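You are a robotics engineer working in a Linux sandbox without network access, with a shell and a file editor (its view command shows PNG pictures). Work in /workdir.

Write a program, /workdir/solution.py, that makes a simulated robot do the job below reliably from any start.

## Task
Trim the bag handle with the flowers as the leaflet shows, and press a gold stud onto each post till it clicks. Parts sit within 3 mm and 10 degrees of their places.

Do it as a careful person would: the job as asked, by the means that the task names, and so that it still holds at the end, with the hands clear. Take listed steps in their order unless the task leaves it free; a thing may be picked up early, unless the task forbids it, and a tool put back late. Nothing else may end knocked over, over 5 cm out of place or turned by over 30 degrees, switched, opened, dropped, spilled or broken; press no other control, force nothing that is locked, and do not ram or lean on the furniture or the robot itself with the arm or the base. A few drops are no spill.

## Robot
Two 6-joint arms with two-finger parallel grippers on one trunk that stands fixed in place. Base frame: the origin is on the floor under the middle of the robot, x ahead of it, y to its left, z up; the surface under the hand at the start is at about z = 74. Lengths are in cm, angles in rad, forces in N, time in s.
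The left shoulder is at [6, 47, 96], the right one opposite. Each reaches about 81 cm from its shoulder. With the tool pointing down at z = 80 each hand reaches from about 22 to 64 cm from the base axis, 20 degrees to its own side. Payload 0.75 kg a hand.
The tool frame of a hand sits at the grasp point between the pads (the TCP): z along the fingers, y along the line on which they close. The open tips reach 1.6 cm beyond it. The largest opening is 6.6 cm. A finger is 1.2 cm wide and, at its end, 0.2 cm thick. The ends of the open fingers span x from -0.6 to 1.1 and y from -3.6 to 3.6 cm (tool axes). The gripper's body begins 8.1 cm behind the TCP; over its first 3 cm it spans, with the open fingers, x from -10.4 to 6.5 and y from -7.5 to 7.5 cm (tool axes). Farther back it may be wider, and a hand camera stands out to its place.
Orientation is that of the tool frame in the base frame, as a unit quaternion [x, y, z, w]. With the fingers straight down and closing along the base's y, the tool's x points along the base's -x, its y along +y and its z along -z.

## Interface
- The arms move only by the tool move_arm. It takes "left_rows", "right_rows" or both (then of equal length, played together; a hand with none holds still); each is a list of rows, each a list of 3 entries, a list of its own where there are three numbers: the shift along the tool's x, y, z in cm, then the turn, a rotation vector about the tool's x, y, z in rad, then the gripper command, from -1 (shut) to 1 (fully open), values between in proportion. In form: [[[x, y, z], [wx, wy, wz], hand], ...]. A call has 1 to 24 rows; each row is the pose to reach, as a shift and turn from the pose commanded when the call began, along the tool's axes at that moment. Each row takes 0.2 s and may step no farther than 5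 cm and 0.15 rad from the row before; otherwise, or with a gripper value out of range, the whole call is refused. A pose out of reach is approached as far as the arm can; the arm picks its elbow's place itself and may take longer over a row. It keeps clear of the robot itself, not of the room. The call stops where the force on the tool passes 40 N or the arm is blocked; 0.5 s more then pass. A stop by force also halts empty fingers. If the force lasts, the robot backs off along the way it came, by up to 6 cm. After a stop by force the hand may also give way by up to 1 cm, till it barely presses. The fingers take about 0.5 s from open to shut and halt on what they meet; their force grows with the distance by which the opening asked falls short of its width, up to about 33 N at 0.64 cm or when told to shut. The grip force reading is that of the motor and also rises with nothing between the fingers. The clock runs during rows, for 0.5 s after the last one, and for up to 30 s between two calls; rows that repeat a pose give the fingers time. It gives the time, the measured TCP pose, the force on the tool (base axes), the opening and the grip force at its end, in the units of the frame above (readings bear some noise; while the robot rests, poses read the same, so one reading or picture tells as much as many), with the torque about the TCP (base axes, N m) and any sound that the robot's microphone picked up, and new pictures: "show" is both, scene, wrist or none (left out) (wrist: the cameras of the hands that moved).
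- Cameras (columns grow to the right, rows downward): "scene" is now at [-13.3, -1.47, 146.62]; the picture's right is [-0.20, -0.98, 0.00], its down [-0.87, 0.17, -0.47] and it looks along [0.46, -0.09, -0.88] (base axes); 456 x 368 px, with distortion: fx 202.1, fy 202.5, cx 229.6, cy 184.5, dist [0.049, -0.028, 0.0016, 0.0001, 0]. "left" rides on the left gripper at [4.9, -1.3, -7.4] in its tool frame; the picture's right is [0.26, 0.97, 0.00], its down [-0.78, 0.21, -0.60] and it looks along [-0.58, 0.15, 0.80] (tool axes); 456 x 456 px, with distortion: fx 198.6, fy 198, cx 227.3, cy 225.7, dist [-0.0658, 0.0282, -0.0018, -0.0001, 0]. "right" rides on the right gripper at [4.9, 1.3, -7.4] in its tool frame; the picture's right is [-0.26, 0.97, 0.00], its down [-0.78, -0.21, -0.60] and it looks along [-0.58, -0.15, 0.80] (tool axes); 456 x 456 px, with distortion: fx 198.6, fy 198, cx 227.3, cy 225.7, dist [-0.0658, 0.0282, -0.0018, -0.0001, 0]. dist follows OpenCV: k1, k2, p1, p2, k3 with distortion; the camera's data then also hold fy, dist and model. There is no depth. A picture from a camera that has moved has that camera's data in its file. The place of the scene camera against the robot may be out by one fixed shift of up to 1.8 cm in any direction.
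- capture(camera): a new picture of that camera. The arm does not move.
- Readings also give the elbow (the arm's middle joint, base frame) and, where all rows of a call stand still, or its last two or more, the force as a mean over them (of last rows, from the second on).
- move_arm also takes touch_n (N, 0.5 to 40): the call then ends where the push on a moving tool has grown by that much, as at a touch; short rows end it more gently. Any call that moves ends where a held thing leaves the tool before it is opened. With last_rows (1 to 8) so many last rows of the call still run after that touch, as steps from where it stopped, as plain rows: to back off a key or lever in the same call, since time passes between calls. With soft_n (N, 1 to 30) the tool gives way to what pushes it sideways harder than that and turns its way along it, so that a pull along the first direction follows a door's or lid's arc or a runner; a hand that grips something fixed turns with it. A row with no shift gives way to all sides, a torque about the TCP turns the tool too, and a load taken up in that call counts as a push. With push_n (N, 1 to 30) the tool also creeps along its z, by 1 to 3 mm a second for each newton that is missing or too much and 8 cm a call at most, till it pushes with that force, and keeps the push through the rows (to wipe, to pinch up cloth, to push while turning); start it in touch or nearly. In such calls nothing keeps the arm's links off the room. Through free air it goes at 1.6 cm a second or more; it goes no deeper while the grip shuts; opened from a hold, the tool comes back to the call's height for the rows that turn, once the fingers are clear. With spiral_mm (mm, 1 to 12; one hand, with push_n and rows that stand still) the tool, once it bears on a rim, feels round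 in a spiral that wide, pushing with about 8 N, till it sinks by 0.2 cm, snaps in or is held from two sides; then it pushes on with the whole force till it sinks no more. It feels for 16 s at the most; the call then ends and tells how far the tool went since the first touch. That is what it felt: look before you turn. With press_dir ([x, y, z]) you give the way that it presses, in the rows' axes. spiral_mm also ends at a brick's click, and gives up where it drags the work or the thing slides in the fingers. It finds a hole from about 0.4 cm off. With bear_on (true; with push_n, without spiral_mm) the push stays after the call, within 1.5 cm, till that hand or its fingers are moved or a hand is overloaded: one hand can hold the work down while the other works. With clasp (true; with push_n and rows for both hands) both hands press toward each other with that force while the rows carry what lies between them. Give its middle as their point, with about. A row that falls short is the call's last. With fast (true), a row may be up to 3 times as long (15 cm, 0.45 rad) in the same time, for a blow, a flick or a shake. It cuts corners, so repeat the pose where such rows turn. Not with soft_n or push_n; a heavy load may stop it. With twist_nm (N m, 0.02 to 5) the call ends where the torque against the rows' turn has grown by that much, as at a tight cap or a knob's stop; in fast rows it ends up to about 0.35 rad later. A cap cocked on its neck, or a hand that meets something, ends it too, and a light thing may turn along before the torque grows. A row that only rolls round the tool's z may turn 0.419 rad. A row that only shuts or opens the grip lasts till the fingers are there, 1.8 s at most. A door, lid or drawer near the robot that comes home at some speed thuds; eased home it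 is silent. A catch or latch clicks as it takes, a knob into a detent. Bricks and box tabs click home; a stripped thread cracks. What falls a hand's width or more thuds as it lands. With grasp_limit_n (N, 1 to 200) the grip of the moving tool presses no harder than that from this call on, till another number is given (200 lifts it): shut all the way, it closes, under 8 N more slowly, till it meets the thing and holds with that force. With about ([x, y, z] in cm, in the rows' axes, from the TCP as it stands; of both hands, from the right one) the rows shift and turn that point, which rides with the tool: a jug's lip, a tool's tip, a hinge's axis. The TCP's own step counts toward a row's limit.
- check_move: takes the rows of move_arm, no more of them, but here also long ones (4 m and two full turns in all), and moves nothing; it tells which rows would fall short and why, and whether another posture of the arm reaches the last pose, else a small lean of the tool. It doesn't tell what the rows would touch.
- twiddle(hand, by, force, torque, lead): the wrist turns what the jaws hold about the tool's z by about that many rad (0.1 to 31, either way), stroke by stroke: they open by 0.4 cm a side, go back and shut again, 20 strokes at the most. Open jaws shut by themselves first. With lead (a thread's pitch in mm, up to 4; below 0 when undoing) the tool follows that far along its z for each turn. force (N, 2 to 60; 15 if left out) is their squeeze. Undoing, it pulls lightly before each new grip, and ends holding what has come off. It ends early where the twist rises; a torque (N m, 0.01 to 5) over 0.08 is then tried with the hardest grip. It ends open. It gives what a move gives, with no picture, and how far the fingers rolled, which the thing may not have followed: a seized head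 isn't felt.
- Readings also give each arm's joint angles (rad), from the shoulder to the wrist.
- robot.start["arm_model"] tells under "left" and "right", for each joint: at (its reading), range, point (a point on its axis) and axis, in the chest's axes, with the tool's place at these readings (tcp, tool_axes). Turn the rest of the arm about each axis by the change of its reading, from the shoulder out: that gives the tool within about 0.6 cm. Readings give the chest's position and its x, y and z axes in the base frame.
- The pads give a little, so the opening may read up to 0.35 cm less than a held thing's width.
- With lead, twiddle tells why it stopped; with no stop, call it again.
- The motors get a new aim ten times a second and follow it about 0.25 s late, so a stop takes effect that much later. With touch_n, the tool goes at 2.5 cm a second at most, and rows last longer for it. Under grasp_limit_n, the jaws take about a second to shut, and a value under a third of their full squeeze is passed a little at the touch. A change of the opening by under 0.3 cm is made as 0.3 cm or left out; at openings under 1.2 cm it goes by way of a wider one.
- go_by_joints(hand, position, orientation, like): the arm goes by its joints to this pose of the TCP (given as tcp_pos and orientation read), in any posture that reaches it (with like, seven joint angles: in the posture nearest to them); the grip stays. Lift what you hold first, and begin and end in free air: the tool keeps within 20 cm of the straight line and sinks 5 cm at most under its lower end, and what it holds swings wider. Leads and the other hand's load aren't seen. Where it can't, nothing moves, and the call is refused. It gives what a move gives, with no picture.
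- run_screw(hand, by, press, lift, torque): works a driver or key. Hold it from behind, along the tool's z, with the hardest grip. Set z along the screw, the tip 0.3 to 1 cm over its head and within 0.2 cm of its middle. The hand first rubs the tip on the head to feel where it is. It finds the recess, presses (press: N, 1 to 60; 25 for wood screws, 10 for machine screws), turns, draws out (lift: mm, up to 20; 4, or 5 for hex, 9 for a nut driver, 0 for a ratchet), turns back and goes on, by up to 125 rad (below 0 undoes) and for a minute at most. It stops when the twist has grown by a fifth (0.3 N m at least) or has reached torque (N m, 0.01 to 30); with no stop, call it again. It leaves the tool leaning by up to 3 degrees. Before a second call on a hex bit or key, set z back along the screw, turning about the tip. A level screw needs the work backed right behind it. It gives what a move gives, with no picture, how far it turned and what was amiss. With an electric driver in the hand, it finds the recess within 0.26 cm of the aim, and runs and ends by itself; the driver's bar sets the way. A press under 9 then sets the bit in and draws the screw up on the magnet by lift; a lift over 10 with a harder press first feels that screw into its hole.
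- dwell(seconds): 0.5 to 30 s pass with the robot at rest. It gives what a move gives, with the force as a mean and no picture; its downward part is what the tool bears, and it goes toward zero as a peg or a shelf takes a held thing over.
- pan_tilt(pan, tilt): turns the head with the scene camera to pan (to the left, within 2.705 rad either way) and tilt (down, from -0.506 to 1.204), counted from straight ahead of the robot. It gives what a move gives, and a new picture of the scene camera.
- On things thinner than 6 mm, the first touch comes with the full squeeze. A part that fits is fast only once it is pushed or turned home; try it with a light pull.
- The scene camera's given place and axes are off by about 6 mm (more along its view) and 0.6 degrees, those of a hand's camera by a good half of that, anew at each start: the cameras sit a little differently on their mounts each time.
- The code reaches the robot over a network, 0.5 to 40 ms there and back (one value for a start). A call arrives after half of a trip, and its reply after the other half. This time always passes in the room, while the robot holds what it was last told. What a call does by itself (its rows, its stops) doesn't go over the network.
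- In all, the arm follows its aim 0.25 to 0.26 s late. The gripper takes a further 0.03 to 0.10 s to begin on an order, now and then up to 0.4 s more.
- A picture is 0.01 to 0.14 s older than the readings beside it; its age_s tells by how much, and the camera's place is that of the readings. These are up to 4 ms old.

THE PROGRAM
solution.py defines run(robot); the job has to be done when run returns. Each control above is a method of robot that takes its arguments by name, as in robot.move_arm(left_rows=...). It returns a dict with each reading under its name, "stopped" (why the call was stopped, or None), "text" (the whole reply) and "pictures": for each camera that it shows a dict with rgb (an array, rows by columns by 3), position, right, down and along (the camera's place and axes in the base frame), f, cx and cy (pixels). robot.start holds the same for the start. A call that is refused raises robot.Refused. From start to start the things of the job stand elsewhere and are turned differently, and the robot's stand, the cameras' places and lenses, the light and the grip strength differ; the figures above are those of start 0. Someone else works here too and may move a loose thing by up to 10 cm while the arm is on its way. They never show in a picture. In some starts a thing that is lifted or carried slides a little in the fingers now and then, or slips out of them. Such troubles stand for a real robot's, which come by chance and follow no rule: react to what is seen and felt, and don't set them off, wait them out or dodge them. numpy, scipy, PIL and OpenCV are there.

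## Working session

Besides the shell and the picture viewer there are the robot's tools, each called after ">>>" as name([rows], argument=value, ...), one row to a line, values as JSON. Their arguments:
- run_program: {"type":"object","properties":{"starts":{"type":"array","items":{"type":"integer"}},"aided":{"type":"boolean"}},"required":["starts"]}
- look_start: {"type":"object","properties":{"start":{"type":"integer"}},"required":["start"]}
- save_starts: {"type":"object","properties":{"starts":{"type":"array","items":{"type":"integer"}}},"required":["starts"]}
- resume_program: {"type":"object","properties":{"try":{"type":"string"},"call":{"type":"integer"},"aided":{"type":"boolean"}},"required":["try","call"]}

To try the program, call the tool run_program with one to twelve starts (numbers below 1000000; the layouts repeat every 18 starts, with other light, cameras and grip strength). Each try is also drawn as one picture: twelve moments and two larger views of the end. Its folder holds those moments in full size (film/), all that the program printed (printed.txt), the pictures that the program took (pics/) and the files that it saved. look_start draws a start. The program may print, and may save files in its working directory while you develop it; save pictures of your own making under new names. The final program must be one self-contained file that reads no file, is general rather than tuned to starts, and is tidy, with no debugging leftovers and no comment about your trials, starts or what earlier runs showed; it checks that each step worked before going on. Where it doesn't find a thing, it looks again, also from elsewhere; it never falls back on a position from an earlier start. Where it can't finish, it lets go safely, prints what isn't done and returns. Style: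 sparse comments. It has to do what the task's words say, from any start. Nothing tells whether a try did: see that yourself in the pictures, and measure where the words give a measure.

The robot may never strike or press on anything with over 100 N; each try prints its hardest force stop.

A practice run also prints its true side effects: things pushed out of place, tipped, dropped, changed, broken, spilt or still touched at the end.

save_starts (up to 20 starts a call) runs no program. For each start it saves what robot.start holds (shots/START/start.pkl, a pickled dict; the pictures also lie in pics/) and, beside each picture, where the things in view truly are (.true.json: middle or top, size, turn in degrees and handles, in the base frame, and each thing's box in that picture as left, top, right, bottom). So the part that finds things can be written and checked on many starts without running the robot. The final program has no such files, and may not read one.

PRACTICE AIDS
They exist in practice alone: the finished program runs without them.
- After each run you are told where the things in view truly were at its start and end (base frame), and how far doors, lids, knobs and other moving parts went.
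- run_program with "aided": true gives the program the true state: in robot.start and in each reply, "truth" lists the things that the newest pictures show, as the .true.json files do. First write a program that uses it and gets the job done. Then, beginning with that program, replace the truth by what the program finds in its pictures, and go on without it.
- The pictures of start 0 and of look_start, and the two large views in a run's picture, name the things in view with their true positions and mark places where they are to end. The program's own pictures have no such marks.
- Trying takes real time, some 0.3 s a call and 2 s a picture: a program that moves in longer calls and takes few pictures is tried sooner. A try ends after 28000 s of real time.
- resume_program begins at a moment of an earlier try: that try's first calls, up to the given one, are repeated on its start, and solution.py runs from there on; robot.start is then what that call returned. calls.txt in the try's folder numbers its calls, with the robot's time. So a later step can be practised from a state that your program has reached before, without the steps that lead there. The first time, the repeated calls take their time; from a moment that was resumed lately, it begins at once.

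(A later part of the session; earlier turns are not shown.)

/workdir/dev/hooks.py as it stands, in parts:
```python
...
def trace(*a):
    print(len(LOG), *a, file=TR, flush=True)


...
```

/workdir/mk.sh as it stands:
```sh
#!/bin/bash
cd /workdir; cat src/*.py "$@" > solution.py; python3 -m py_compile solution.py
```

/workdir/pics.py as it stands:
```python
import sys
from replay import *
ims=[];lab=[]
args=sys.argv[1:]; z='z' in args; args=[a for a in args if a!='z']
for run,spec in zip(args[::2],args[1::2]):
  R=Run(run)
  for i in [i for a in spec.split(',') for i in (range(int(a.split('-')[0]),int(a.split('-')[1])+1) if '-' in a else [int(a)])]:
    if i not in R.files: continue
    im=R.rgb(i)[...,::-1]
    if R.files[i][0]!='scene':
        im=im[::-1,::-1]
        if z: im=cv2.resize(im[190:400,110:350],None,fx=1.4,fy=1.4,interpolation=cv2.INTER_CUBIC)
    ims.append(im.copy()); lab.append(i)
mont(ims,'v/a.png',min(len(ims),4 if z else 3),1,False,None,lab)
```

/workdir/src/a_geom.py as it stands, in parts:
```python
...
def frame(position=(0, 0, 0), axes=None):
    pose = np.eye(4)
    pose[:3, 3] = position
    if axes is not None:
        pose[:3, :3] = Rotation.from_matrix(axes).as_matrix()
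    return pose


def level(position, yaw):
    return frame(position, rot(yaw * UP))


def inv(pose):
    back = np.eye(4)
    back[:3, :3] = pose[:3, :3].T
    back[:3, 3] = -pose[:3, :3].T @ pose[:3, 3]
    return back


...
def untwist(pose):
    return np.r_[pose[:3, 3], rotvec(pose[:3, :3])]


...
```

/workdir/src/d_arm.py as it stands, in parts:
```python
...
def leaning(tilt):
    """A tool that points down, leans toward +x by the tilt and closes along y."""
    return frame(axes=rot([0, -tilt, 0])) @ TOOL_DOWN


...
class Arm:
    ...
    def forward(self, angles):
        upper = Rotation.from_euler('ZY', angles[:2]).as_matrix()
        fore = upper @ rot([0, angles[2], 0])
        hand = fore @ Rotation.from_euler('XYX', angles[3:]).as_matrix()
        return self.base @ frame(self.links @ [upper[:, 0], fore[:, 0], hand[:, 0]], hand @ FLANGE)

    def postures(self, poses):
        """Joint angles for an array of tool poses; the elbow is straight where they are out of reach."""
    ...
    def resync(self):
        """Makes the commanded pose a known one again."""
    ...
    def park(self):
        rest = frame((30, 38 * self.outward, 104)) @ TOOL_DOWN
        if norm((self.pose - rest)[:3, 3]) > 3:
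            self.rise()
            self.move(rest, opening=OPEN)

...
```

```bash
cd /workdir && cat > tr.sh <<'E'
#!/bin/bash
awk -v a=$2 -v b=$3 '$1>=a && $1<=b' /workdir/runs/$1/trace.txt | sed 's/  */ /g; s/\[ /[/g; s/ \]/]/g' | cut -c1-${4:-175}
E
chmod +x tr.sh; ./tr.sh 015_start8 240 276; echo; ./tr.sh 015_start8 336 347 300
```

```text
240 hndl 4 [67, 13, 0, 0, 0, 0, 0, 0, 30, 15, 76] [49.42 -9.44 75.24] d [0.04 0.04 -0.04 0. -0.01 0.02] rel 
240 part small blue sh 1.00 [49.54 -9.38 75.43] d [-0.06 0.12 -0.1 0.1 -0.7 -0.15] T(49.4 -9.2 75.7 y-91 t0)
240 is_seated True
240 MOUNT a gold stud 0
240 TAKE a gold stud 0
240 choose left tilt 0.0 strain 0.55 [49.52 13.06 76.15]
243 part stud gold sh 1.00 [34.09 39.44 73.43] d [0.09 0.04 -0.57 0. -0. -0.] T(33.8 39.2 74.0 y19 t0)
243 choose left tilt 0.0 strain 0.61 [49.52 13.06 76.15]
244 part stud gold sh 0.00 [34.09 39.44 73.43] d [0. -0. -0. 0. 0. -0.] T(36.5 33.0 74.0 y16 t0)
244 SNAG a gold stud is lost from sight
244 RECOVER a gold stud
245 TAKE a gold stud 0
245 choose left tilt 0.0 strain 0.61 [49.52 13.06 76.15]
246 part stud gold sh 0.65 [36.76 33.16 73.7] d [0.36 -0.44 -0.3 0. -0. -0.] T(36.5 33.0 74.0 y16 t0)
246 SNAG a gold stud has moved
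246 RECOVER a gold stud
246 TAKE a gold stud 0
246 choose left tilt 0.0 strain 0.49 [49.52 13.06 76.15]
247 part stud gold sh 1.00 [36.89 33.11 73.59] d [0.09 -0.09 -0.41 0. -0. 0.] T(36.5 33.0 74.0 y16 t0)
247 choose left tilt 0.0 strain 0.49 [49.52 13.06 76.15]
248 part stud gold sh 0.98 [36.76 32.92 73.6] d [-0.13 -0.19 0. 0. 0. 0.] T(36.5 33.0 74.0 y16 t0)
249 part stud gold sh 1.00 [36.73 32.86 73.7] d [-0.03 -0.06 0.1 0. 0. 0.] T(36.5 33.0 74.0 y16 t0)
250 part stud gold sh 0.67 [36.67 32.84 73.82] d [-0.06 -0.02 0.12 0. 0. 0.] T(36.5 33.0 74.0 y16 t0)
251 part stud gold sh 0.71 [36.61 32.86 73.92] d [-0.06 0.02 0.1 0. 0. 0.] T(36.5 33.0 74.0 y16 t0)
254 part stud gold sh 0.67 [36.38 32.98 79.08] d [0.04 0.05 -0.05 -0.02 -0.02 -0.] T(36.2 33.1 79.2 y16 t1)
254 opening 1.36
254 THREAD a gold stud 0
255 part stud gold sh 0.42 [49.47 13.18 80.28] d [0.06 0.03 -0.03 0. -0.05 0.] T(49.3 13.4 80.5 y-15 t1)
255 hndl 0 [56, 16, 62, 81, 25, 0, 0, 0, 0, 0, 0, 0] [49.72 13.15 75.3] d [-0.19 0.34 -0.16 0.68 0.59 0.2] rel [-0.12 -0.18 5.02 -0.87 -0.44 0.15]
255 hndl 0 [56, 16, 62, 80, 25, 0, 0, 0, 0, 0, 0, 0] [49.72 13.15 75.3] d [-0.19 1.74 -0.16 0.66 0.61 0.2] rel [-0.12 -0.18 5.01 -0.86 -0.46 0.15]
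255 hndl 0 [56, 16, 62, 80, 25, 0, 0, 0, 0, 0, 0, 0] [49.72 13.15 75.3] d [-0.19 -1.06 -0.16 0.64 0.58 0.2] rel [-0.12 -0.19 5.02 -0.84 -0.43 0.16]
256 part stud gold sh 0.33 [49.71 13.2 78.18] d [0.02 0.06 0.08 0. 0.08 0.] T(49.5 13.4 78.3 y-15 t1)
256 hndl 0 [51, 14, 54, 65, 13, 0, 0, 0, 0, 0, 0, 0] [49.67 13.09 75.31] d [0.06 -0.06 0.01 -0.06 -0.01 -0.1] rel [-0.11 0.07 2.79 0.08 -0.02 0.25]
257 part stud gold sh 0.48 [49.68 13.11 77.16] d [-0.01 0.07 0.07 0.02 -0.02 -0.] T(49.5 13.3 77.2 y-15 t1)
257 hndl 0 [47, 14, 53, 60, 9, 0, 0, 0, 0, 0, 0, 0] [49.63 13.07 75.29] d [0.01 -0.03 -0.01 0.15 -0. -0.12] rel [-0.01 0.07 1.79 -0.2 0.19 -0.05]
258 part stud gold sh 0.67 [49.51 13.18 76.93] d [-0.07 0.07 0.17 0. 0.23 0.] T(49.4 13.3 76.9 y-15 t1)
258 hndl 0 [47, 14, 55, 59, 10, 0, 0, 0, 0, 0, 0, 0] [49.62 13.08 75.31] d [-0.01 -0.01 0.02 -0. -0.03 -0.05] rel [-0.12 -0.06 1.62 -0.46 0.24 0.16]
259 part stud gold sh 0.65 [49.52 13.18 76.77] d [-0.01 0.03 0.02 -0.01 0.07 -0.] T(49.4 13.3 76.7 y-15 t1)
259 hndl 0 [46, 14, 55, 57, 9, 0, 0, 0, 0, 0, 0, 0] [49.6 13.09 75.31] d [-0. -0.02 -0. 0.03 -0.09 -0.01] rel [-0.12 -0.04 1.47 -0.08 0.47 -0.09]
260 part stud gold sh 0.62 [49.53 13.1 76.85] d [-0.01 -0.02 0.01 -0. 0.01 -0.] T(49.4 13.2 76.8 y-15 t1)
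260 hndl 0 [48, 13, 53, 58, 11, 0, 0, 0, 0, 0, 0, 0] [49.61 13.08 75.32] d [0.01 0.01 0.02 0.01 0.03 0.01] rel [-0.05 -0.04 1.53 -0.11 0.19 -0.25]
261 part stud gold sh 0.44 [49.71 12.96 77.01] d [0.06 0.01 -0.06 -0.01 -0.03 -0.] T(49.6 13.1 77.0 y-15 t1)
261 hndl 0 [46, 16, 52, 59, 8, 0, 0, 0, 0, 0, 0, 0] [49.62 13.08 75.33] d [0. 0.01 0. -0.05 0.02 -0.01] rel [0.07 0.08 1.75 0.07 -0.04 0.02]
262 part stud gold sh 0.50 [49.72 13.04 76.89] d [0.03 0.01 -0.02 -0.01 0.04 -0.] T(49.6 13.2 76.9 y-15 t1)
262 hndl 0 [45, 14, 53, 58, 8, 0, 0, 0, 0, 0, 0, 0] [49.62 13.08 75.33] d [-0. 0. 0. 0.02 -0. -0.] rel [0.01 0.11 1.57 0.19 -0.25 -0.08]
263 part stud gold sh 0.44 [49.92 12.92 76.79] d [0.07 -0. -0.05 0.01 -0.12 -0.] T(49.7 13.1 76.8 y-15 t2)
263 hndl 0 [46, 14, 51, 60, 8, 0, 0, 0, 0, 0, 0, 0] [49.66 13.04 75.33] d [0.04 0.04 -0. -0.05 0. 0.01] rel [0.06 0.24 1.51 0.6 -0.32 0.02]
263 SNAG a gold stud missed its post
263 RECOVER a gold stud
264 THREAD a gold stud 0
265 part stud gold sh 0.44 [49.63 13.07 80.39] d [-0.01 0.01 0.15 -0.02 0.15 0.] T(49.5 13.2 80.2 y-15 t1)
265 hndl 0 [55, 16, 63, 89, 29, 0, 0, 0, 0, 0, 0, 0] [49.76 13.09 75.28] d [-0.05 0.1 -0.05 -0.16 0.17 0.21] rel [-0.06 -0.01 4.96 0.27 -0.2 -0.2]
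265 hndl 0 [55, 16, 63, 89, 29, 0, 0, 0, 0, 0, 0, 0] [49.76 13.09 75.28] d [-0.05 1.5 -0.05 -0.16 0.17 0.21] rel [-0.06 -0. 4.96 0.27 -0.21 -0.2]
265 hndl 0 [55, 16, 63, 88, 29, 0, 0, 0, 0, 0, 0, 0] [49.76 13.09 75.28] d [-0.05 -1.3 -0.05 -0.14 0.18 0.21] rel [-0.06 -0. 4.96 0.25 -0.22 -0.2]
266 part stud gold sh 0.29 [49.85 13.1 78.55] d [0.02 0.02 0.03 -0.01 0.04 0.] T(49.7 13.2 78.5 y-15 t1)
266 hndl 0 [51, 16, 57, 69, 17, 0, 0, 0, 0, 0, 0, 0] [49.71 13.08 75.29] d [0. -0.05 0.01 -0.06 -0.03 -0.06] rel [-0.07 0.19 3.22 0.28 -0.02 0.02]
267 part stud gold sh 0.54 [49.69 13.16 77.2] d [0.01 0.02 -0.02 -0. 0.03 -0.] T(49.5 13.3 77.2 y-15 t1)
267 hndl 0 [49, 14, 51, 60, 8, 0, 0, 0, 0, 0, 0, 0] [49.67 13.07 75.3] d [0.01 -0.04 0.01 0.07 0.05 -0.1] rel [-0.12 0.07 1.89 -0.33 -0.02 0.11]
268 part stud gold sh 0.62 [49.62 13.18 76.92] d [0.02 -0.01 0.04 0. -0.02 -0.] T(49.5 13.3 76.9 y-15 t1)
268 hndl 0 [47, 14, 56, 61, 7, 0, 0, 0, 0, 0, 0, 0] [49.64 13.06 75.34] d [0.02 -0.02 0.04 0.02 -0.11 -0.04] rel [-0.16 0.01 1.58 -0.41 0.4 0.24]
269 part stud gold sh 0.48 [49.73 12.94 76.9] d [0.02 -0.01 -0.03 -0.01 0.01 -0.] T(49.6 13.1 76.9 y-15 t1)
269 hndl 0 [46, 14, 51, 59, 9, 0, 0, 0, 0, 0, 0, 0] [49.65 13.03 75.32] d [0.02 0.01 -0.02 0.1 0.03 -0.03] rel [0.05 0.11 1.61 0.07 -0.23 0.03]
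270 part stud gold sh 0.50 [49.68 13.11 76.94] d [-0.01 0. -0.05 -0.01 0.02 -0.] T(49.5 13.2 76.9 y-15 t1)
270 hndl 0 [49, 15, 55, 54, 8, 0, 0, 0, 0, 0, 0, 0] [49.66 13.05 75.32] d [-0.02 0.01 -0. -0.02 -0.06 -0.01] rel [-0.07 0.08 1.67 0.17 0.19 0.04]
271 part stud gold sh 0.62 [49.65 13.01 76.64] d [-0.01 -0.03 -0.02 0. -0.06 -0.] T(49.5 13.1 76.6 y-15 t1)
271 hndl 0 [45, 13, 53, 60, 8, 0, 0, 0, 0, 0, 0, 0] [49.62 13.04 75.29] d [0.01 -0.03 -0.03 -0.03 0. -0.01] rel [0.01 0.07 1.35 0.23 -0.1 0.05]
272 part stud gold sh 0.62 [49.79 12.97 76.64] d [0.01 0.02 -0.01 -0. -0.01 -0.] T(49.7 13.1 76.6 y-16 t1)
272 hndl 0 [46, 14, 53, 58, 9, 0, 0, 0, 0, 0, 0, 0] [49.75 13. 75.34] d [0.04 0.13 0.05 -0.05 0.08 -0.16] rel [0.01 0.07 1.29 0.24 -0.29 0.1]
272 SNAG a gold stud missed its post
272 RECOVER a gold stud
273 THREAD a gold stud 0
274 part stud gold sh 0.42 [49.87 12.93 80.3] d [0.01 -0.04 -0.05 0. -0.08 0.] T(49.7 13.1 80.3 y-16 t1)
274 hndl 0 [52, 16, 65, 90, 29, 8, 0, 0, 0, 0, 0, 0] [49.86 13.03 75.29] d [-0.03 0.11 -0.06 -0.73 0.42 0.33] rel [-0.05 0.07 5.06 0.52 -0.57 -0.23]
274 hndl 0 [52, 16, 65, 89, 29, 8, 0, 0, 0, 0, 0, 0] [49.86 13.04 75.29] d [-0.03 1.51 -0.06 -0.74 0.42 0.33] rel [-0.05 0.07 5.06 0.52 -0.57 -0.23]
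274 hndl 0 [52, 16, 65, 90, 29, 8, 0, 0, 0, 0, 0, 0] [49.86 13.03 75.29] d [-0.03 -1.29 -0.06 -0.71 0.42 0.32] rel [-0.05 0.07 5.06 0.49 -0.58 -0.23]
275 part stud gold sh 0.31 [50.02 12.9 78.47] d [0. 0.01 0.02 -0.01 0.03 0.] T(49.9 13.0 78.4 y-16 t1)
275 hndl 0 [51, 16, 57, 68, 19, 0, 0, 0, 0, 0, 0, 0] [49.82 13.02 75.32] d [0.02 -0.04 0.03 0.01 -0.1 -0.09] rel [0.05 0.23 3.13 0.63 -0.27 -0.05]
276 part stud gold sh 0.44 [49.75 12.99 77.29] d [0.02 -0.01 -0.06 -0.01 -0.05 0.] T(49.6 13.1 77.3 y-16 t0)
276 hndl 0 [48, 14, 53, 60, 8, 0, 0, 0, 0, 0, 0, 0] [49.76 13.01 75.33] d [0.01 -0.06 0.01 0.11 -0.03 -0.06] rel [-0.04 -0. 2.03 -0.13 0.01 -0.09]

337 part stud gold sh 0.96 [25.3 -12.61 73.6] d [-0.1 -0.61 -0.4 -0. -0. -0.] T(25.1 -12.3 74.0 y109 t0)
337 choose left tilt 0.5 strain 0.45 [49.45 1.86 76.15]
338 part stud gold sh 0.98 [25.08 -12.61 73.66] d [-0.22 -0. 0.06 -0. -0. -0.] T(25.1 -12.3 74.0 y109 t0)
339 part stud gold sh 1.00 [25.04 -12.66 73.64] d [-0.04 -0.04 -0.02 -0. -0. -0.] T(25.1 -12.3 74.0 y109 t0)
340 !! move_arm None ["left hand out of reach, approached as far as the arm can: row 2 (row 2: the arm would meet the robot's body; short by 0.5 cm and 0.0 rad)"]
341 SNAG the left arm was stopped
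341 RECOVER a gold stud
342 TAKE a gold stud 2
342 choose left tilt 0.5 strain 0.45 [49.45 1.86 76.15]
343 part stud gold sh 1.00 [25.21 -12.55 73.66] d [0.01 -0.75 -0.34 -0. -0. -0.] T(25.1 -12.3 74.0 y109 t0)
343 choose left tilt 0.5 strain 0.45 [49.45 1.86 76.15]
344 part stud gold sh 0.96 [25.08 -12.72 73.54] d [-0.13 -0.17 -0.11 -0. -0. -0.] T(25.1 -12.3 74.0 y109 t0)
345 part stud gold sh 0.94 [25.03 -12.61 73.66] d [-0.05 0.11 0.12 -0. -0. -0.] T(25.1 -12.3 74.0 y109 t0)
346 !! move_arm None ["left hand out of reach, approached as far as the arm can: row 1 (row 1: the arm would meet the robot's body; short by 0.4 cm and 0.0 rad)"]
347 SNAG the left arm was stopped
347 RECOVER a gold stud
```

```bash
cd /workdir && grep -h '!!' runs/015_start14/trace.txt runs/015_start4/trace.txt | cut -c1-260 | awk 'NR<4 || NR>9' | head -20; ./tr.sh 015_start14 76 82;  ./tr.sh 015_start14 172 197 | grep -v hndl
```

```text
81 !! move_arm None ["left hand out of reach, approached as far as the arm can: row 8 (row 8: the arm can't take that pose from this posture; short by 0.9 cm and 0.07 rad)"]
83 !! move_arm None ["left hand out of reach, approached as far as the arm can: row 1 (row 1: the arm can't take that pose from this posture; short by 0.6 cm and 0.07 rad)"]
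85 !! move_arm None ["left hand out of reach, approached as far as the arm can: row 1 (row 1: the arm can't take that pose from this posture; short by 0.6 cm and 0.07 rad)"]
48 !! move_arm stopped in row 9 (left hand): the held thing left the tool; the commanded pose is now the measured one []
64 !! move_arm stopped in row 1 (right hand): the held thing left the tool; the commanded pose is now the measured one []
135 !! move_arm stopped in row 1 (right hand): the force on the tool passed its limit at 40 N (the readings are from after the stop); the commanded pose is now the measured one []
148 !! move_arm stopped in row 1 (right hand): the held thing left the tool; the commanded pose is now the measured one []
161 !! move_arm stopped in row 1 (right hand): the held thing left the tool; the commanded pose is now the measured one []
162 !! go_by_joints stopped (right hand): the held thing left the tool; the commanded pose is now the measured one []
390 !! move_arm None ['heard: snap']
436 !! move_arm None ['heard: snap']
490 !! move_arm None ['heard: snap']
516 !! move_arm None ['heard: snap']
76 part large blue sh 0.46 [59.5 7.25 76.07] d [-0. 0.01 0.01 0.3 0.23 -0.1] T(59.5 7.5 75.9 y-90 t0)
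76 hndl 1 [32, 27, 32, 0, 0, 0, 0] [59.44 7.34 75.58] d [0. 0.01 -0. 0.03 0.05 0.05] rel [0.11 0.07 0.48 -0.01 -0.36 -0.19]
78 hndl 1 [42, 93, 65, 0, 5, 0, 0] [59.46 7.25 75.59] d [0.08 0.01 0.01 -0.1 -0.17 -0.16] rel 
78 part large blue sh 0.66 [59.48 7.19 75.55] d [0.06 0.02 -0.04 -0.01 -0.11 0.19] T(59.5 7.5 75.4 y-91 t0)
78 is_seated True
78 MOUNT the large white flower 2
78 TAKE the large white flower 2
78 choose left tilt 0.68 strain 1.25 [60.12 2.19 75.35]
80 part large white sh 0.88 [48.98 14.18 74.91] d [0.26 0.33 -0.49 -2.15 -1.08 -3.05] T(49.3 14.9 75.4 y-29 t0)
80 choose left tilt 0.68 strain 1.22 [60.12 2.19 75.35]
80 SNAG the large white flower is out of reach
80 RECOVER the large white flower
80 TAKE the large white flower 2
80 choose left tilt 0.68 strain 1.22 [60.12 2.19 75.35]
81 !! move_arm None ["left hand out of reach, approached as far as the arm can: row 8 (row 8: the arm can't take that pose from this posture; short by 0.9 cm and 0.07 rad)"]
82 SNAG the left arm was stopped
82 RECOVER the large white flower
82 TAKE the large white flower 2
82 choose left tilt 0.68 strain 1.22 [60.12 2.19 75.35]
174 part large yellow sh 0.47 [46.36 0.02 74.48] d [0.47 -0.5 -0.92 2.3 0.06 -0.83] T(46.2 0.6 73.4 y-131 t18)
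176 part large yellow sh 0.34 [45.47 1.2 75.49] d [0.15 -0.38 0.09 2.28 -0.39 -2.01] T(46.2 0.6 73.4 y-131 t18)
178 part large yellow sh 0.33 [45.16 0.53 75.53] d [-0.26 0.08 0.13 1.69 1.05 -3.86] T(46.2 0.6 73.4 y-131 t18)
178 part large yellow sh 0.40 [51.58 -24.91 75.35] d [0.65 -0.03 -0.05 2.27 -0.52 -2.83] T(59.5 -3.5 75.4 y-89 t0)
179 part large yellow sh 0.18 [47.38 0.74 75.11] d [-0.03 -0.05 -0.29 0.36 -0.23 3.21] T(46.2 0.6 73.4 y-131 t18)
181 part large yellow sh 0.05 [47.38 -0.29 75.49] d [-0.07 0.31 0.09 0.13 -0.26 6.35] T(46.2 0.6 73.4 y-131 t18)
181 part large yellow sh 0.13 [49.58 2.97 75.25] d [0.33 -0.19 -0.15 -0.42 0.37 -7.86] T(46.2 0.6 73.4 y-131 t18)
183 part large yellow sh 0.60 [45.48 1.63 75.65] d [-0.57 0.42 0.25 -0.04 -0.61 4.08] T(46.2 0.6 73.4 y-131 t18)
183 SNAG the large yellow flower has moved
183 RECOVER the large yellow flower
183 TAKE the large yellow flower 4
183 choose right tilt 0.56 strain 0.64 [60.12 -9.01 75.35]
185 part large yellow sh 0.39 [45.81 1.85 74.96] d [0.24 -0.09 -0.44 2.91 -1.48 -2.92] T(46.2 0.6 73.4 y-131 t18)
185 SEARCH the large yellow flower
188 part large yellow sh 0.49 [46.4 -0.09 74.33] d [0.53 -0.6 -1.07 2.63 0.07 -2.22] T(46.2 0.6 73.4 y-131 t18)
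190 part large yellow sh 0.35 [45.8 1.3 75.13] d [0.45 -0.19 -0.27 1.15 -0.29 0.31] T(46.2 0.6 73.4 y-131 t18)
192 part large yellow sh 0.34 [45.2 0.47 75.43] d [-0.2 0.03 0.03 0.84 0.11 -4.35] T(46.2 0.6 73.4 y-131 t18)
192 part large yellow sh 0.40 [51.59 -24.84 75.38] d [0.69 0.08 -0.02 2.29 0.28 -1.3] T(59.5 -3.5 75.4 y-89 t0)
193 part large yellow sh 0.17 [47.36 0.86 75.19] d [-0.02 0.07 -0.21 -0.15 -0.02 3.91] T(46.2 0.6 73.4 y-131 t18)
195 part large yellow sh 0.05 [47.48 0.05 75.88] d [-0.06 0.65 0.48 -0.66 0.16 -3.08] T(46.2 0.6 73.4 y-131 t18)
195 part large yellow sh 0.07 [48.65 2.81 75.03] d [-0.39 0.01 -0.37 -0.15 0.16 0.66] T(46.2 0.6 73.4 y-131 t18)
197 part large yellow sh 0.57 [45.5 1.54 75.6] d [-0.5 0.36 0.2 1.17 -0.88 3.78] T(46.2 0.6 73.4 y-131 t18)
197 SNAG the large yellow flower has moved
197 RECOVER the large yellow flower
197 TAKE the large yellow flower 4
197 choose right tilt 0.5 strain 0.66 [60.12 -9.01 75.35]
```

```bash
cd /workdir && ./tr.sh 015_start4 40 50 150 | grep -v hndl | tail -12; echo; ./tr.sh 015_start4 58 66 150; echo; ./tr.sh 015_start4 128 150 150 | grep -v RECOV; python3 pics.py 015_start4 45,48,62,131,132,133,134,145,146
```

```text
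41 part large blue sh 0.83 [38.38 21.43 75.21] d [0.01 0.3 -0.03 -0.01 0.03 0.1] T(38.3 21.4 75.4 y-91 t0)
42 part large blue sh 0.77 [38.29 21.36 75.27] d [-0.11 -0.02 0.06 0.09 -0.82 -0.03] T(38.3 21.4 75.4 y-91 t0)
43 part large blue sh 0.80 [38.25 21.35 75.29] d [-0.04 0.01 0.02 0.07 0.29 -0.04] T(38.3 21.4 75.4 y-91 t0)
44 part large blue sh 0.80 [38.26 21.34 75.32] d [-0. -0.01 0.03 -0.14 -0.04 -0.05] T(38.3 21.4 75.4 y-91 t0)
47 part large blue sh 0.67 [37.95 21.49 79.35] d [0.11 -0.12 0.08 -0.27 0.03 0.29] T(38.0 21.6 79.4 y-91 t1)
47 opening 4.55
47 LAY_DOWN the large blue flower
48 !! move_arm stopped in row 9 (left hand): the held thing left the tool; the commanded pose is now the measured one []
49 SNAG the left arm was stopped
49 RECOVER the large blue flower
50 TAKE the large blue flower 1
50 choose right tilt 0.68 strain 1.10 [58.8 -2.31 75.35]

58 part large blue sh 0.70 [39.07 -0.08 74.02] d [0.01 0.07 0. 0.02 -0.39 0.05] T(39.3 -0.5 73.8 y-18 t6)
59 part large blue sh 0.73 [39.09 -0.08 74.02] d [0.02 0.01 0.01 -0.35 -0.32 -1.21] T(39.3 -0.5 73.8 y-19 t6)
60 part large blue sh 0.74 [39.09 -0.09 74.03] d [0. -0.01 0.01 -0.55 -0. -0.34] T(39.3 -0.5 73.8 y-19 t5)
61 part large blue sh 0.73 [39.1 -0.13 74.03] d [0.02 -0.03 0. -0.03 0.11 -0.26] T(39.3 -0.5 73.8 y-20 t5)
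62 part large blue sh 0.70 [39.1 -0.11 74.01] d [0. 0.02 -0.02 -0.05 -0.12 0.06] T(39.3 -0.5 73.8 y-20 t5)
63 part large blue sh 0.72 [39.1 -0.11 74.02] d [-0. 0. 0.01 -0.14 -0.05 -0.36] T(39.3 -0.5 73.8 y-20 t5)
64 !! move_arm stopped in row 1 (right hand): the held thing left the tool; the commanded pose is now the measured one []
65 SNAG the right arm was stopped
65 RECOVER the large blue flower
66 TAKE the large blue flower 1
66 choose right tilt 0.62 strain 1.12 [58.8 -2.31 75.35]

128 part large purple sh 0.76 [37.43 2.31 74.16] d [-0.19 0.1 0.02 1.14 -0.28 0.08] T(37.4 1.9 73.4 y-27 t15)
129 part large purple sh 0.79 [37.38 2.34 74.18] d [-0.06 0.01 0.01 0.22 0.26 -0.01] T(37.4 1.9 73.4 y-27 t15)
130 part large purple sh 0.70 [37.41 2.36 74.15] d [0.02 0.02 -0.03 0.46 -0.03 -0.06] T(37.4 1.9 73.4 y-27 t15)
131 part large purple sh 0.73 [37.43 2.35 74.17] d [0.02 0.01 0.01 -0.33 0.08 0.02] T(37.4 1.9 73.4 y-27 t15)
132 part large purple sh 0.73 [37.39 2.33 74.19] d [-0.03 -0.03 0.03 0.03 -0.09 -0.02] T(37.4 1.9 73.4 y-27 t15)
133 part large purple sh 0.74 [37.39 2.34 74.19] d [-0. 0. -0. 0. -0.06 0.04] T(37.4 1.9 73.4 y-27 t15)
134 part large purple sh 0.75 [37.39 2.35 74.2] d [-0.01 0.01 0. -0.15 -0.04 -0.12] T(37.4 1.9 73.4 y-27 t15)
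135 !! move_arm stopped in row 1 (right hand): the force on the tool passed its limit at 40 N (the readings are from after the stop); the commanded po
136 SNAG the right arm was stopped
137 TAKE the large purple flower 3
137 choose right tilt 0.2 strain 0.40 relay [45. -3.8 74.]
139 part large purple sh 0.81 [37.22 2.43 73.87] d [1.12 0.32 -1.53 5.74 -3.23 2.82] T(37.2 1.8 73.6 y-33 t10)
139 choose right tilt 0.4 strain 0.63 [58.58 -13.51 75.35]
140 part large purple sh 0.81 [37.19 2.17 74.07] d [-0.14 -0.18 0.23 1.01 -1.61 0.37] T(37.2 1.8 73.6 y-33 t10)
141 part large purple sh 0.76 [37.1 2.19 74.11] d [-0.06 0.07 0.04 0.2 -0.2 -0.14] T(37.2 1.8 73.6 y-33 t10)
142 part large purple sh 0.73 [37.06 2.24 74.15] d [-0.01 0.07 0.03 -0.11 0.22 -0.18] T(37.2 1.8 73.6 y-33 t10)
143 part large purple sh 0.74 [37.05 2.22 74.15] d [-0.02 -0.01 0.01 0.41 -0.37 0.09] T(37.2 1.8 73.6 y-33 t10)
144 part large purple sh 0.77 [37.07 2.24 74.11] d [0.02 -0. -0.04 -0.08 0.21 0.06] T(37.2 1.8 73.6 y-33 t10)
145 part large purple sh 0.75 [37.07 2.24 74.11] d [0.01 0. -0. -0.18 -0.19 -0.13] T(37.2 1.8 73.6 y-33 t10)
146 part large purple sh 0.76 [37.07 2.24 74.13] d [-0. 0. 0.02 0.04 0.04 0.05] T(37.2 1.8 73.6 y-33 t10)
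147 part large purple sh 0.70 [37.07 2.24 74.12] d [0.01 -0. -0.01 -0.03 0.17 -0.15] T(37.2 1.8 73.6 y-33 t10)
148 !! move_arm stopped in row 1 (right hand): the held thing left the tool; the commanded pose is now the measured one []
149 SNAG the right arm was stopped
150 TAKE the large purple flower 3
150 choose right tilt 0.4 strain 0.76 [58.58 -13.51 75.35]
```

View /workdir/v/a.png

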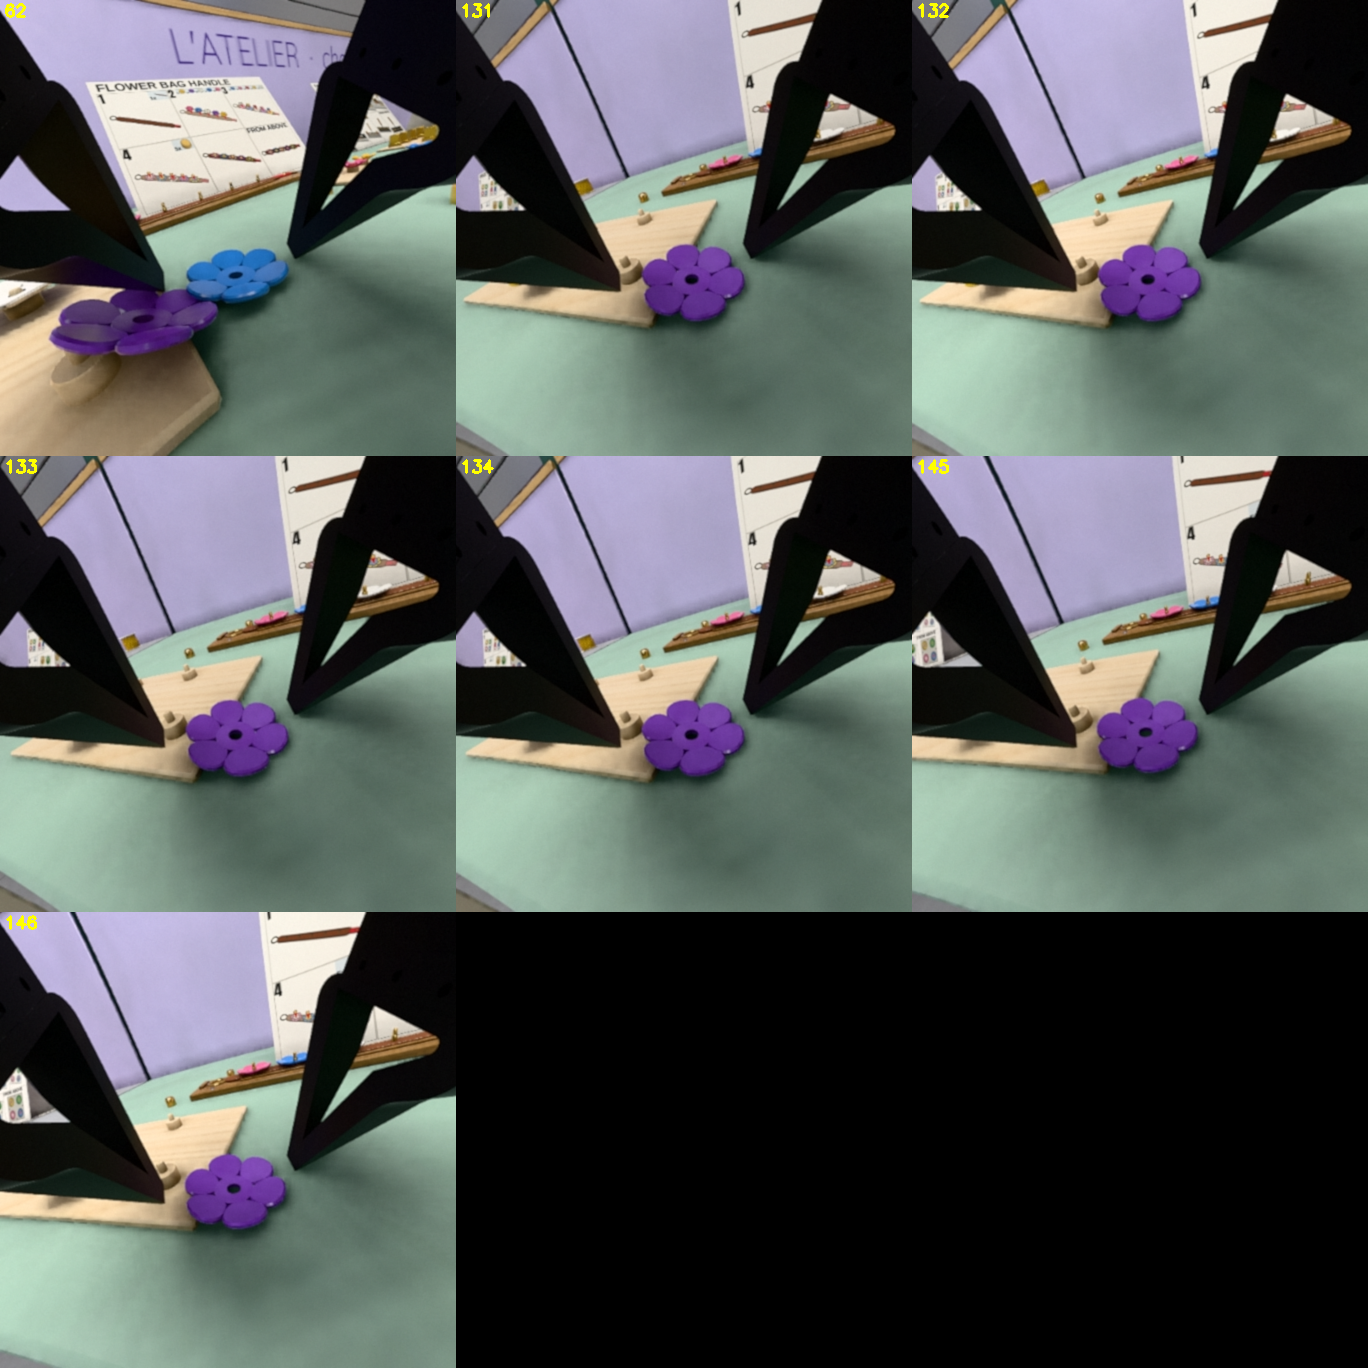

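```bash
cd /workdir && cat > dev/probe.py <<'E'


def run(robot):
    import pickle
    a, b = Arm(robot, 'left'), Arm(robot, 'right')
    a.park(); b.park(); a.resync()
    rng = np.random.default_rng(0)
    out = []
    origin = inv(a.forward(a.angles + a.lead))
    while len(out) < 500:
        x, y, z = rng.uniform(17, 34), rng.uniform(-25, 35), rng.uniform(75.3, 86)
        head = np.arctan2(y - 47, x - 6) + rng.uniform(-1.5, 1.5)
        p = level((x, y, z), head) @ leaning(rng.uniform(0, .7))
        q = a.postures(p[None])[0]
        if q[2] < .5 or q[4] * np.cos(q[3]) < .3 or q[1] > -.2:
            continue
        via = frame((42, np.clip(y, 5, 35), 88), p[:3, :3])
        via2 = frame((36, y, z + 2), p[:3, :3])
        rows = [untwist(origin @ v).tolist() for v in (via, via2, p)]
        r = robot.check_move(left_rows=[[v[:3], v[3:], 1.0] for v in rows])
        out.append((p, q, r['text']))
    pickle.dump(out, open('probe.pkl', 'wb'))
E
./mk.sh dev/probe.py
```

```text
(no output)
```

>>> run_program(starts=[8], aided=true)

```text
start 8: the program ran to its end; ended at 11 s after 503 calls; force stops 0; side effects: none; picture: runs/016_start8/film.png
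truly, at the start (base frame, cm): large flower middle [41.0, 17.0, 75.8], turned -47.0 degrees; large flower middle [33.6, 22.1, 75.8], turned -98.0 degrees; large flower middle [40.0, 9.1, 75.8], turned -30.0 degrees; large flower middle [31.5, 6.2, 75.8], turned -64.0 degrees; large flower middle [32.6, 14.2, 75.8], turned -81.0 degrees; small flower middle [32.3, -22.3, 75.8], turned -84.0 degrees; small flower middle [38.2, -26.8, 75.8], turned -33.0 degrees; small flower middle [33.5, -15.8, 75.8], turned -101.0 degrees; small flower middle [39.4, -20.3, 75.8], turned -50.0 degrees; small flower middle [31.0, -28.8, 75.8], turned -67.0 degrees; press stud middle [25.1, -12.3, 74.7], turned 109.0 degrees; press stud middle [33.8, 39.2, 74.7], turned 19.0 degrees; press stud middle [38.6, -7.6, 74.7], turned -106.0 degrees; press stud middle [29.1, -9.4, 74.7], turned -6.0 degrees; large peg board middle [36.5, 13.6, 75.0], turned -98.0 degrees; bag handle middle [49.5, 2.0, 75.9], turned -90.0 degrees
truly, at the end (base frame, cm): large flower middle [41.0, 17.0, 75.8], turned -47.0 degrees; large flower middle [33.6, 22.1, 75.8], turned -98.0 degrees; large flower middle [40.0, 9.1, 75.8], turned -30.0 degrees; large flower middle [31.5, 6.2, 75.8], turned -64.0 degrees; large flower middle [32.6, 14.2, 75.8], turned -81.0 degrees; small flower middle [32.3, -22.3, 75.8], turned -84.0 degrees; small flower middle [38.2, -26.8, 75.8], turned -33.0 degrees; small flower middle [33.5, -15.8, 75.8], turned -101.0 degrees; small flower middle [39.4, -20.3, 75.8], turned -50.0 degrees; small flower middle [31.0, -28.8, 75.8], turned -67.0 degrees; press stud middle [25.1, -12.3, 74.7], turned 109.0 degrees; press stud middle [33.8, 39.2, 74.7], turned 19.0 degrees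; press stud middle [38.6, -7.6, 74.7], turned -106.0 degrees; press stud middle [29.1, -9.4, 74.7], turned -6.0 degrees; letter c stamp middle [37.4, -48.7, 76.0], turned -90.0 degrees; letter e stamp middle [43.6, -48.7, 76.0], turned -90.0 degrees
```

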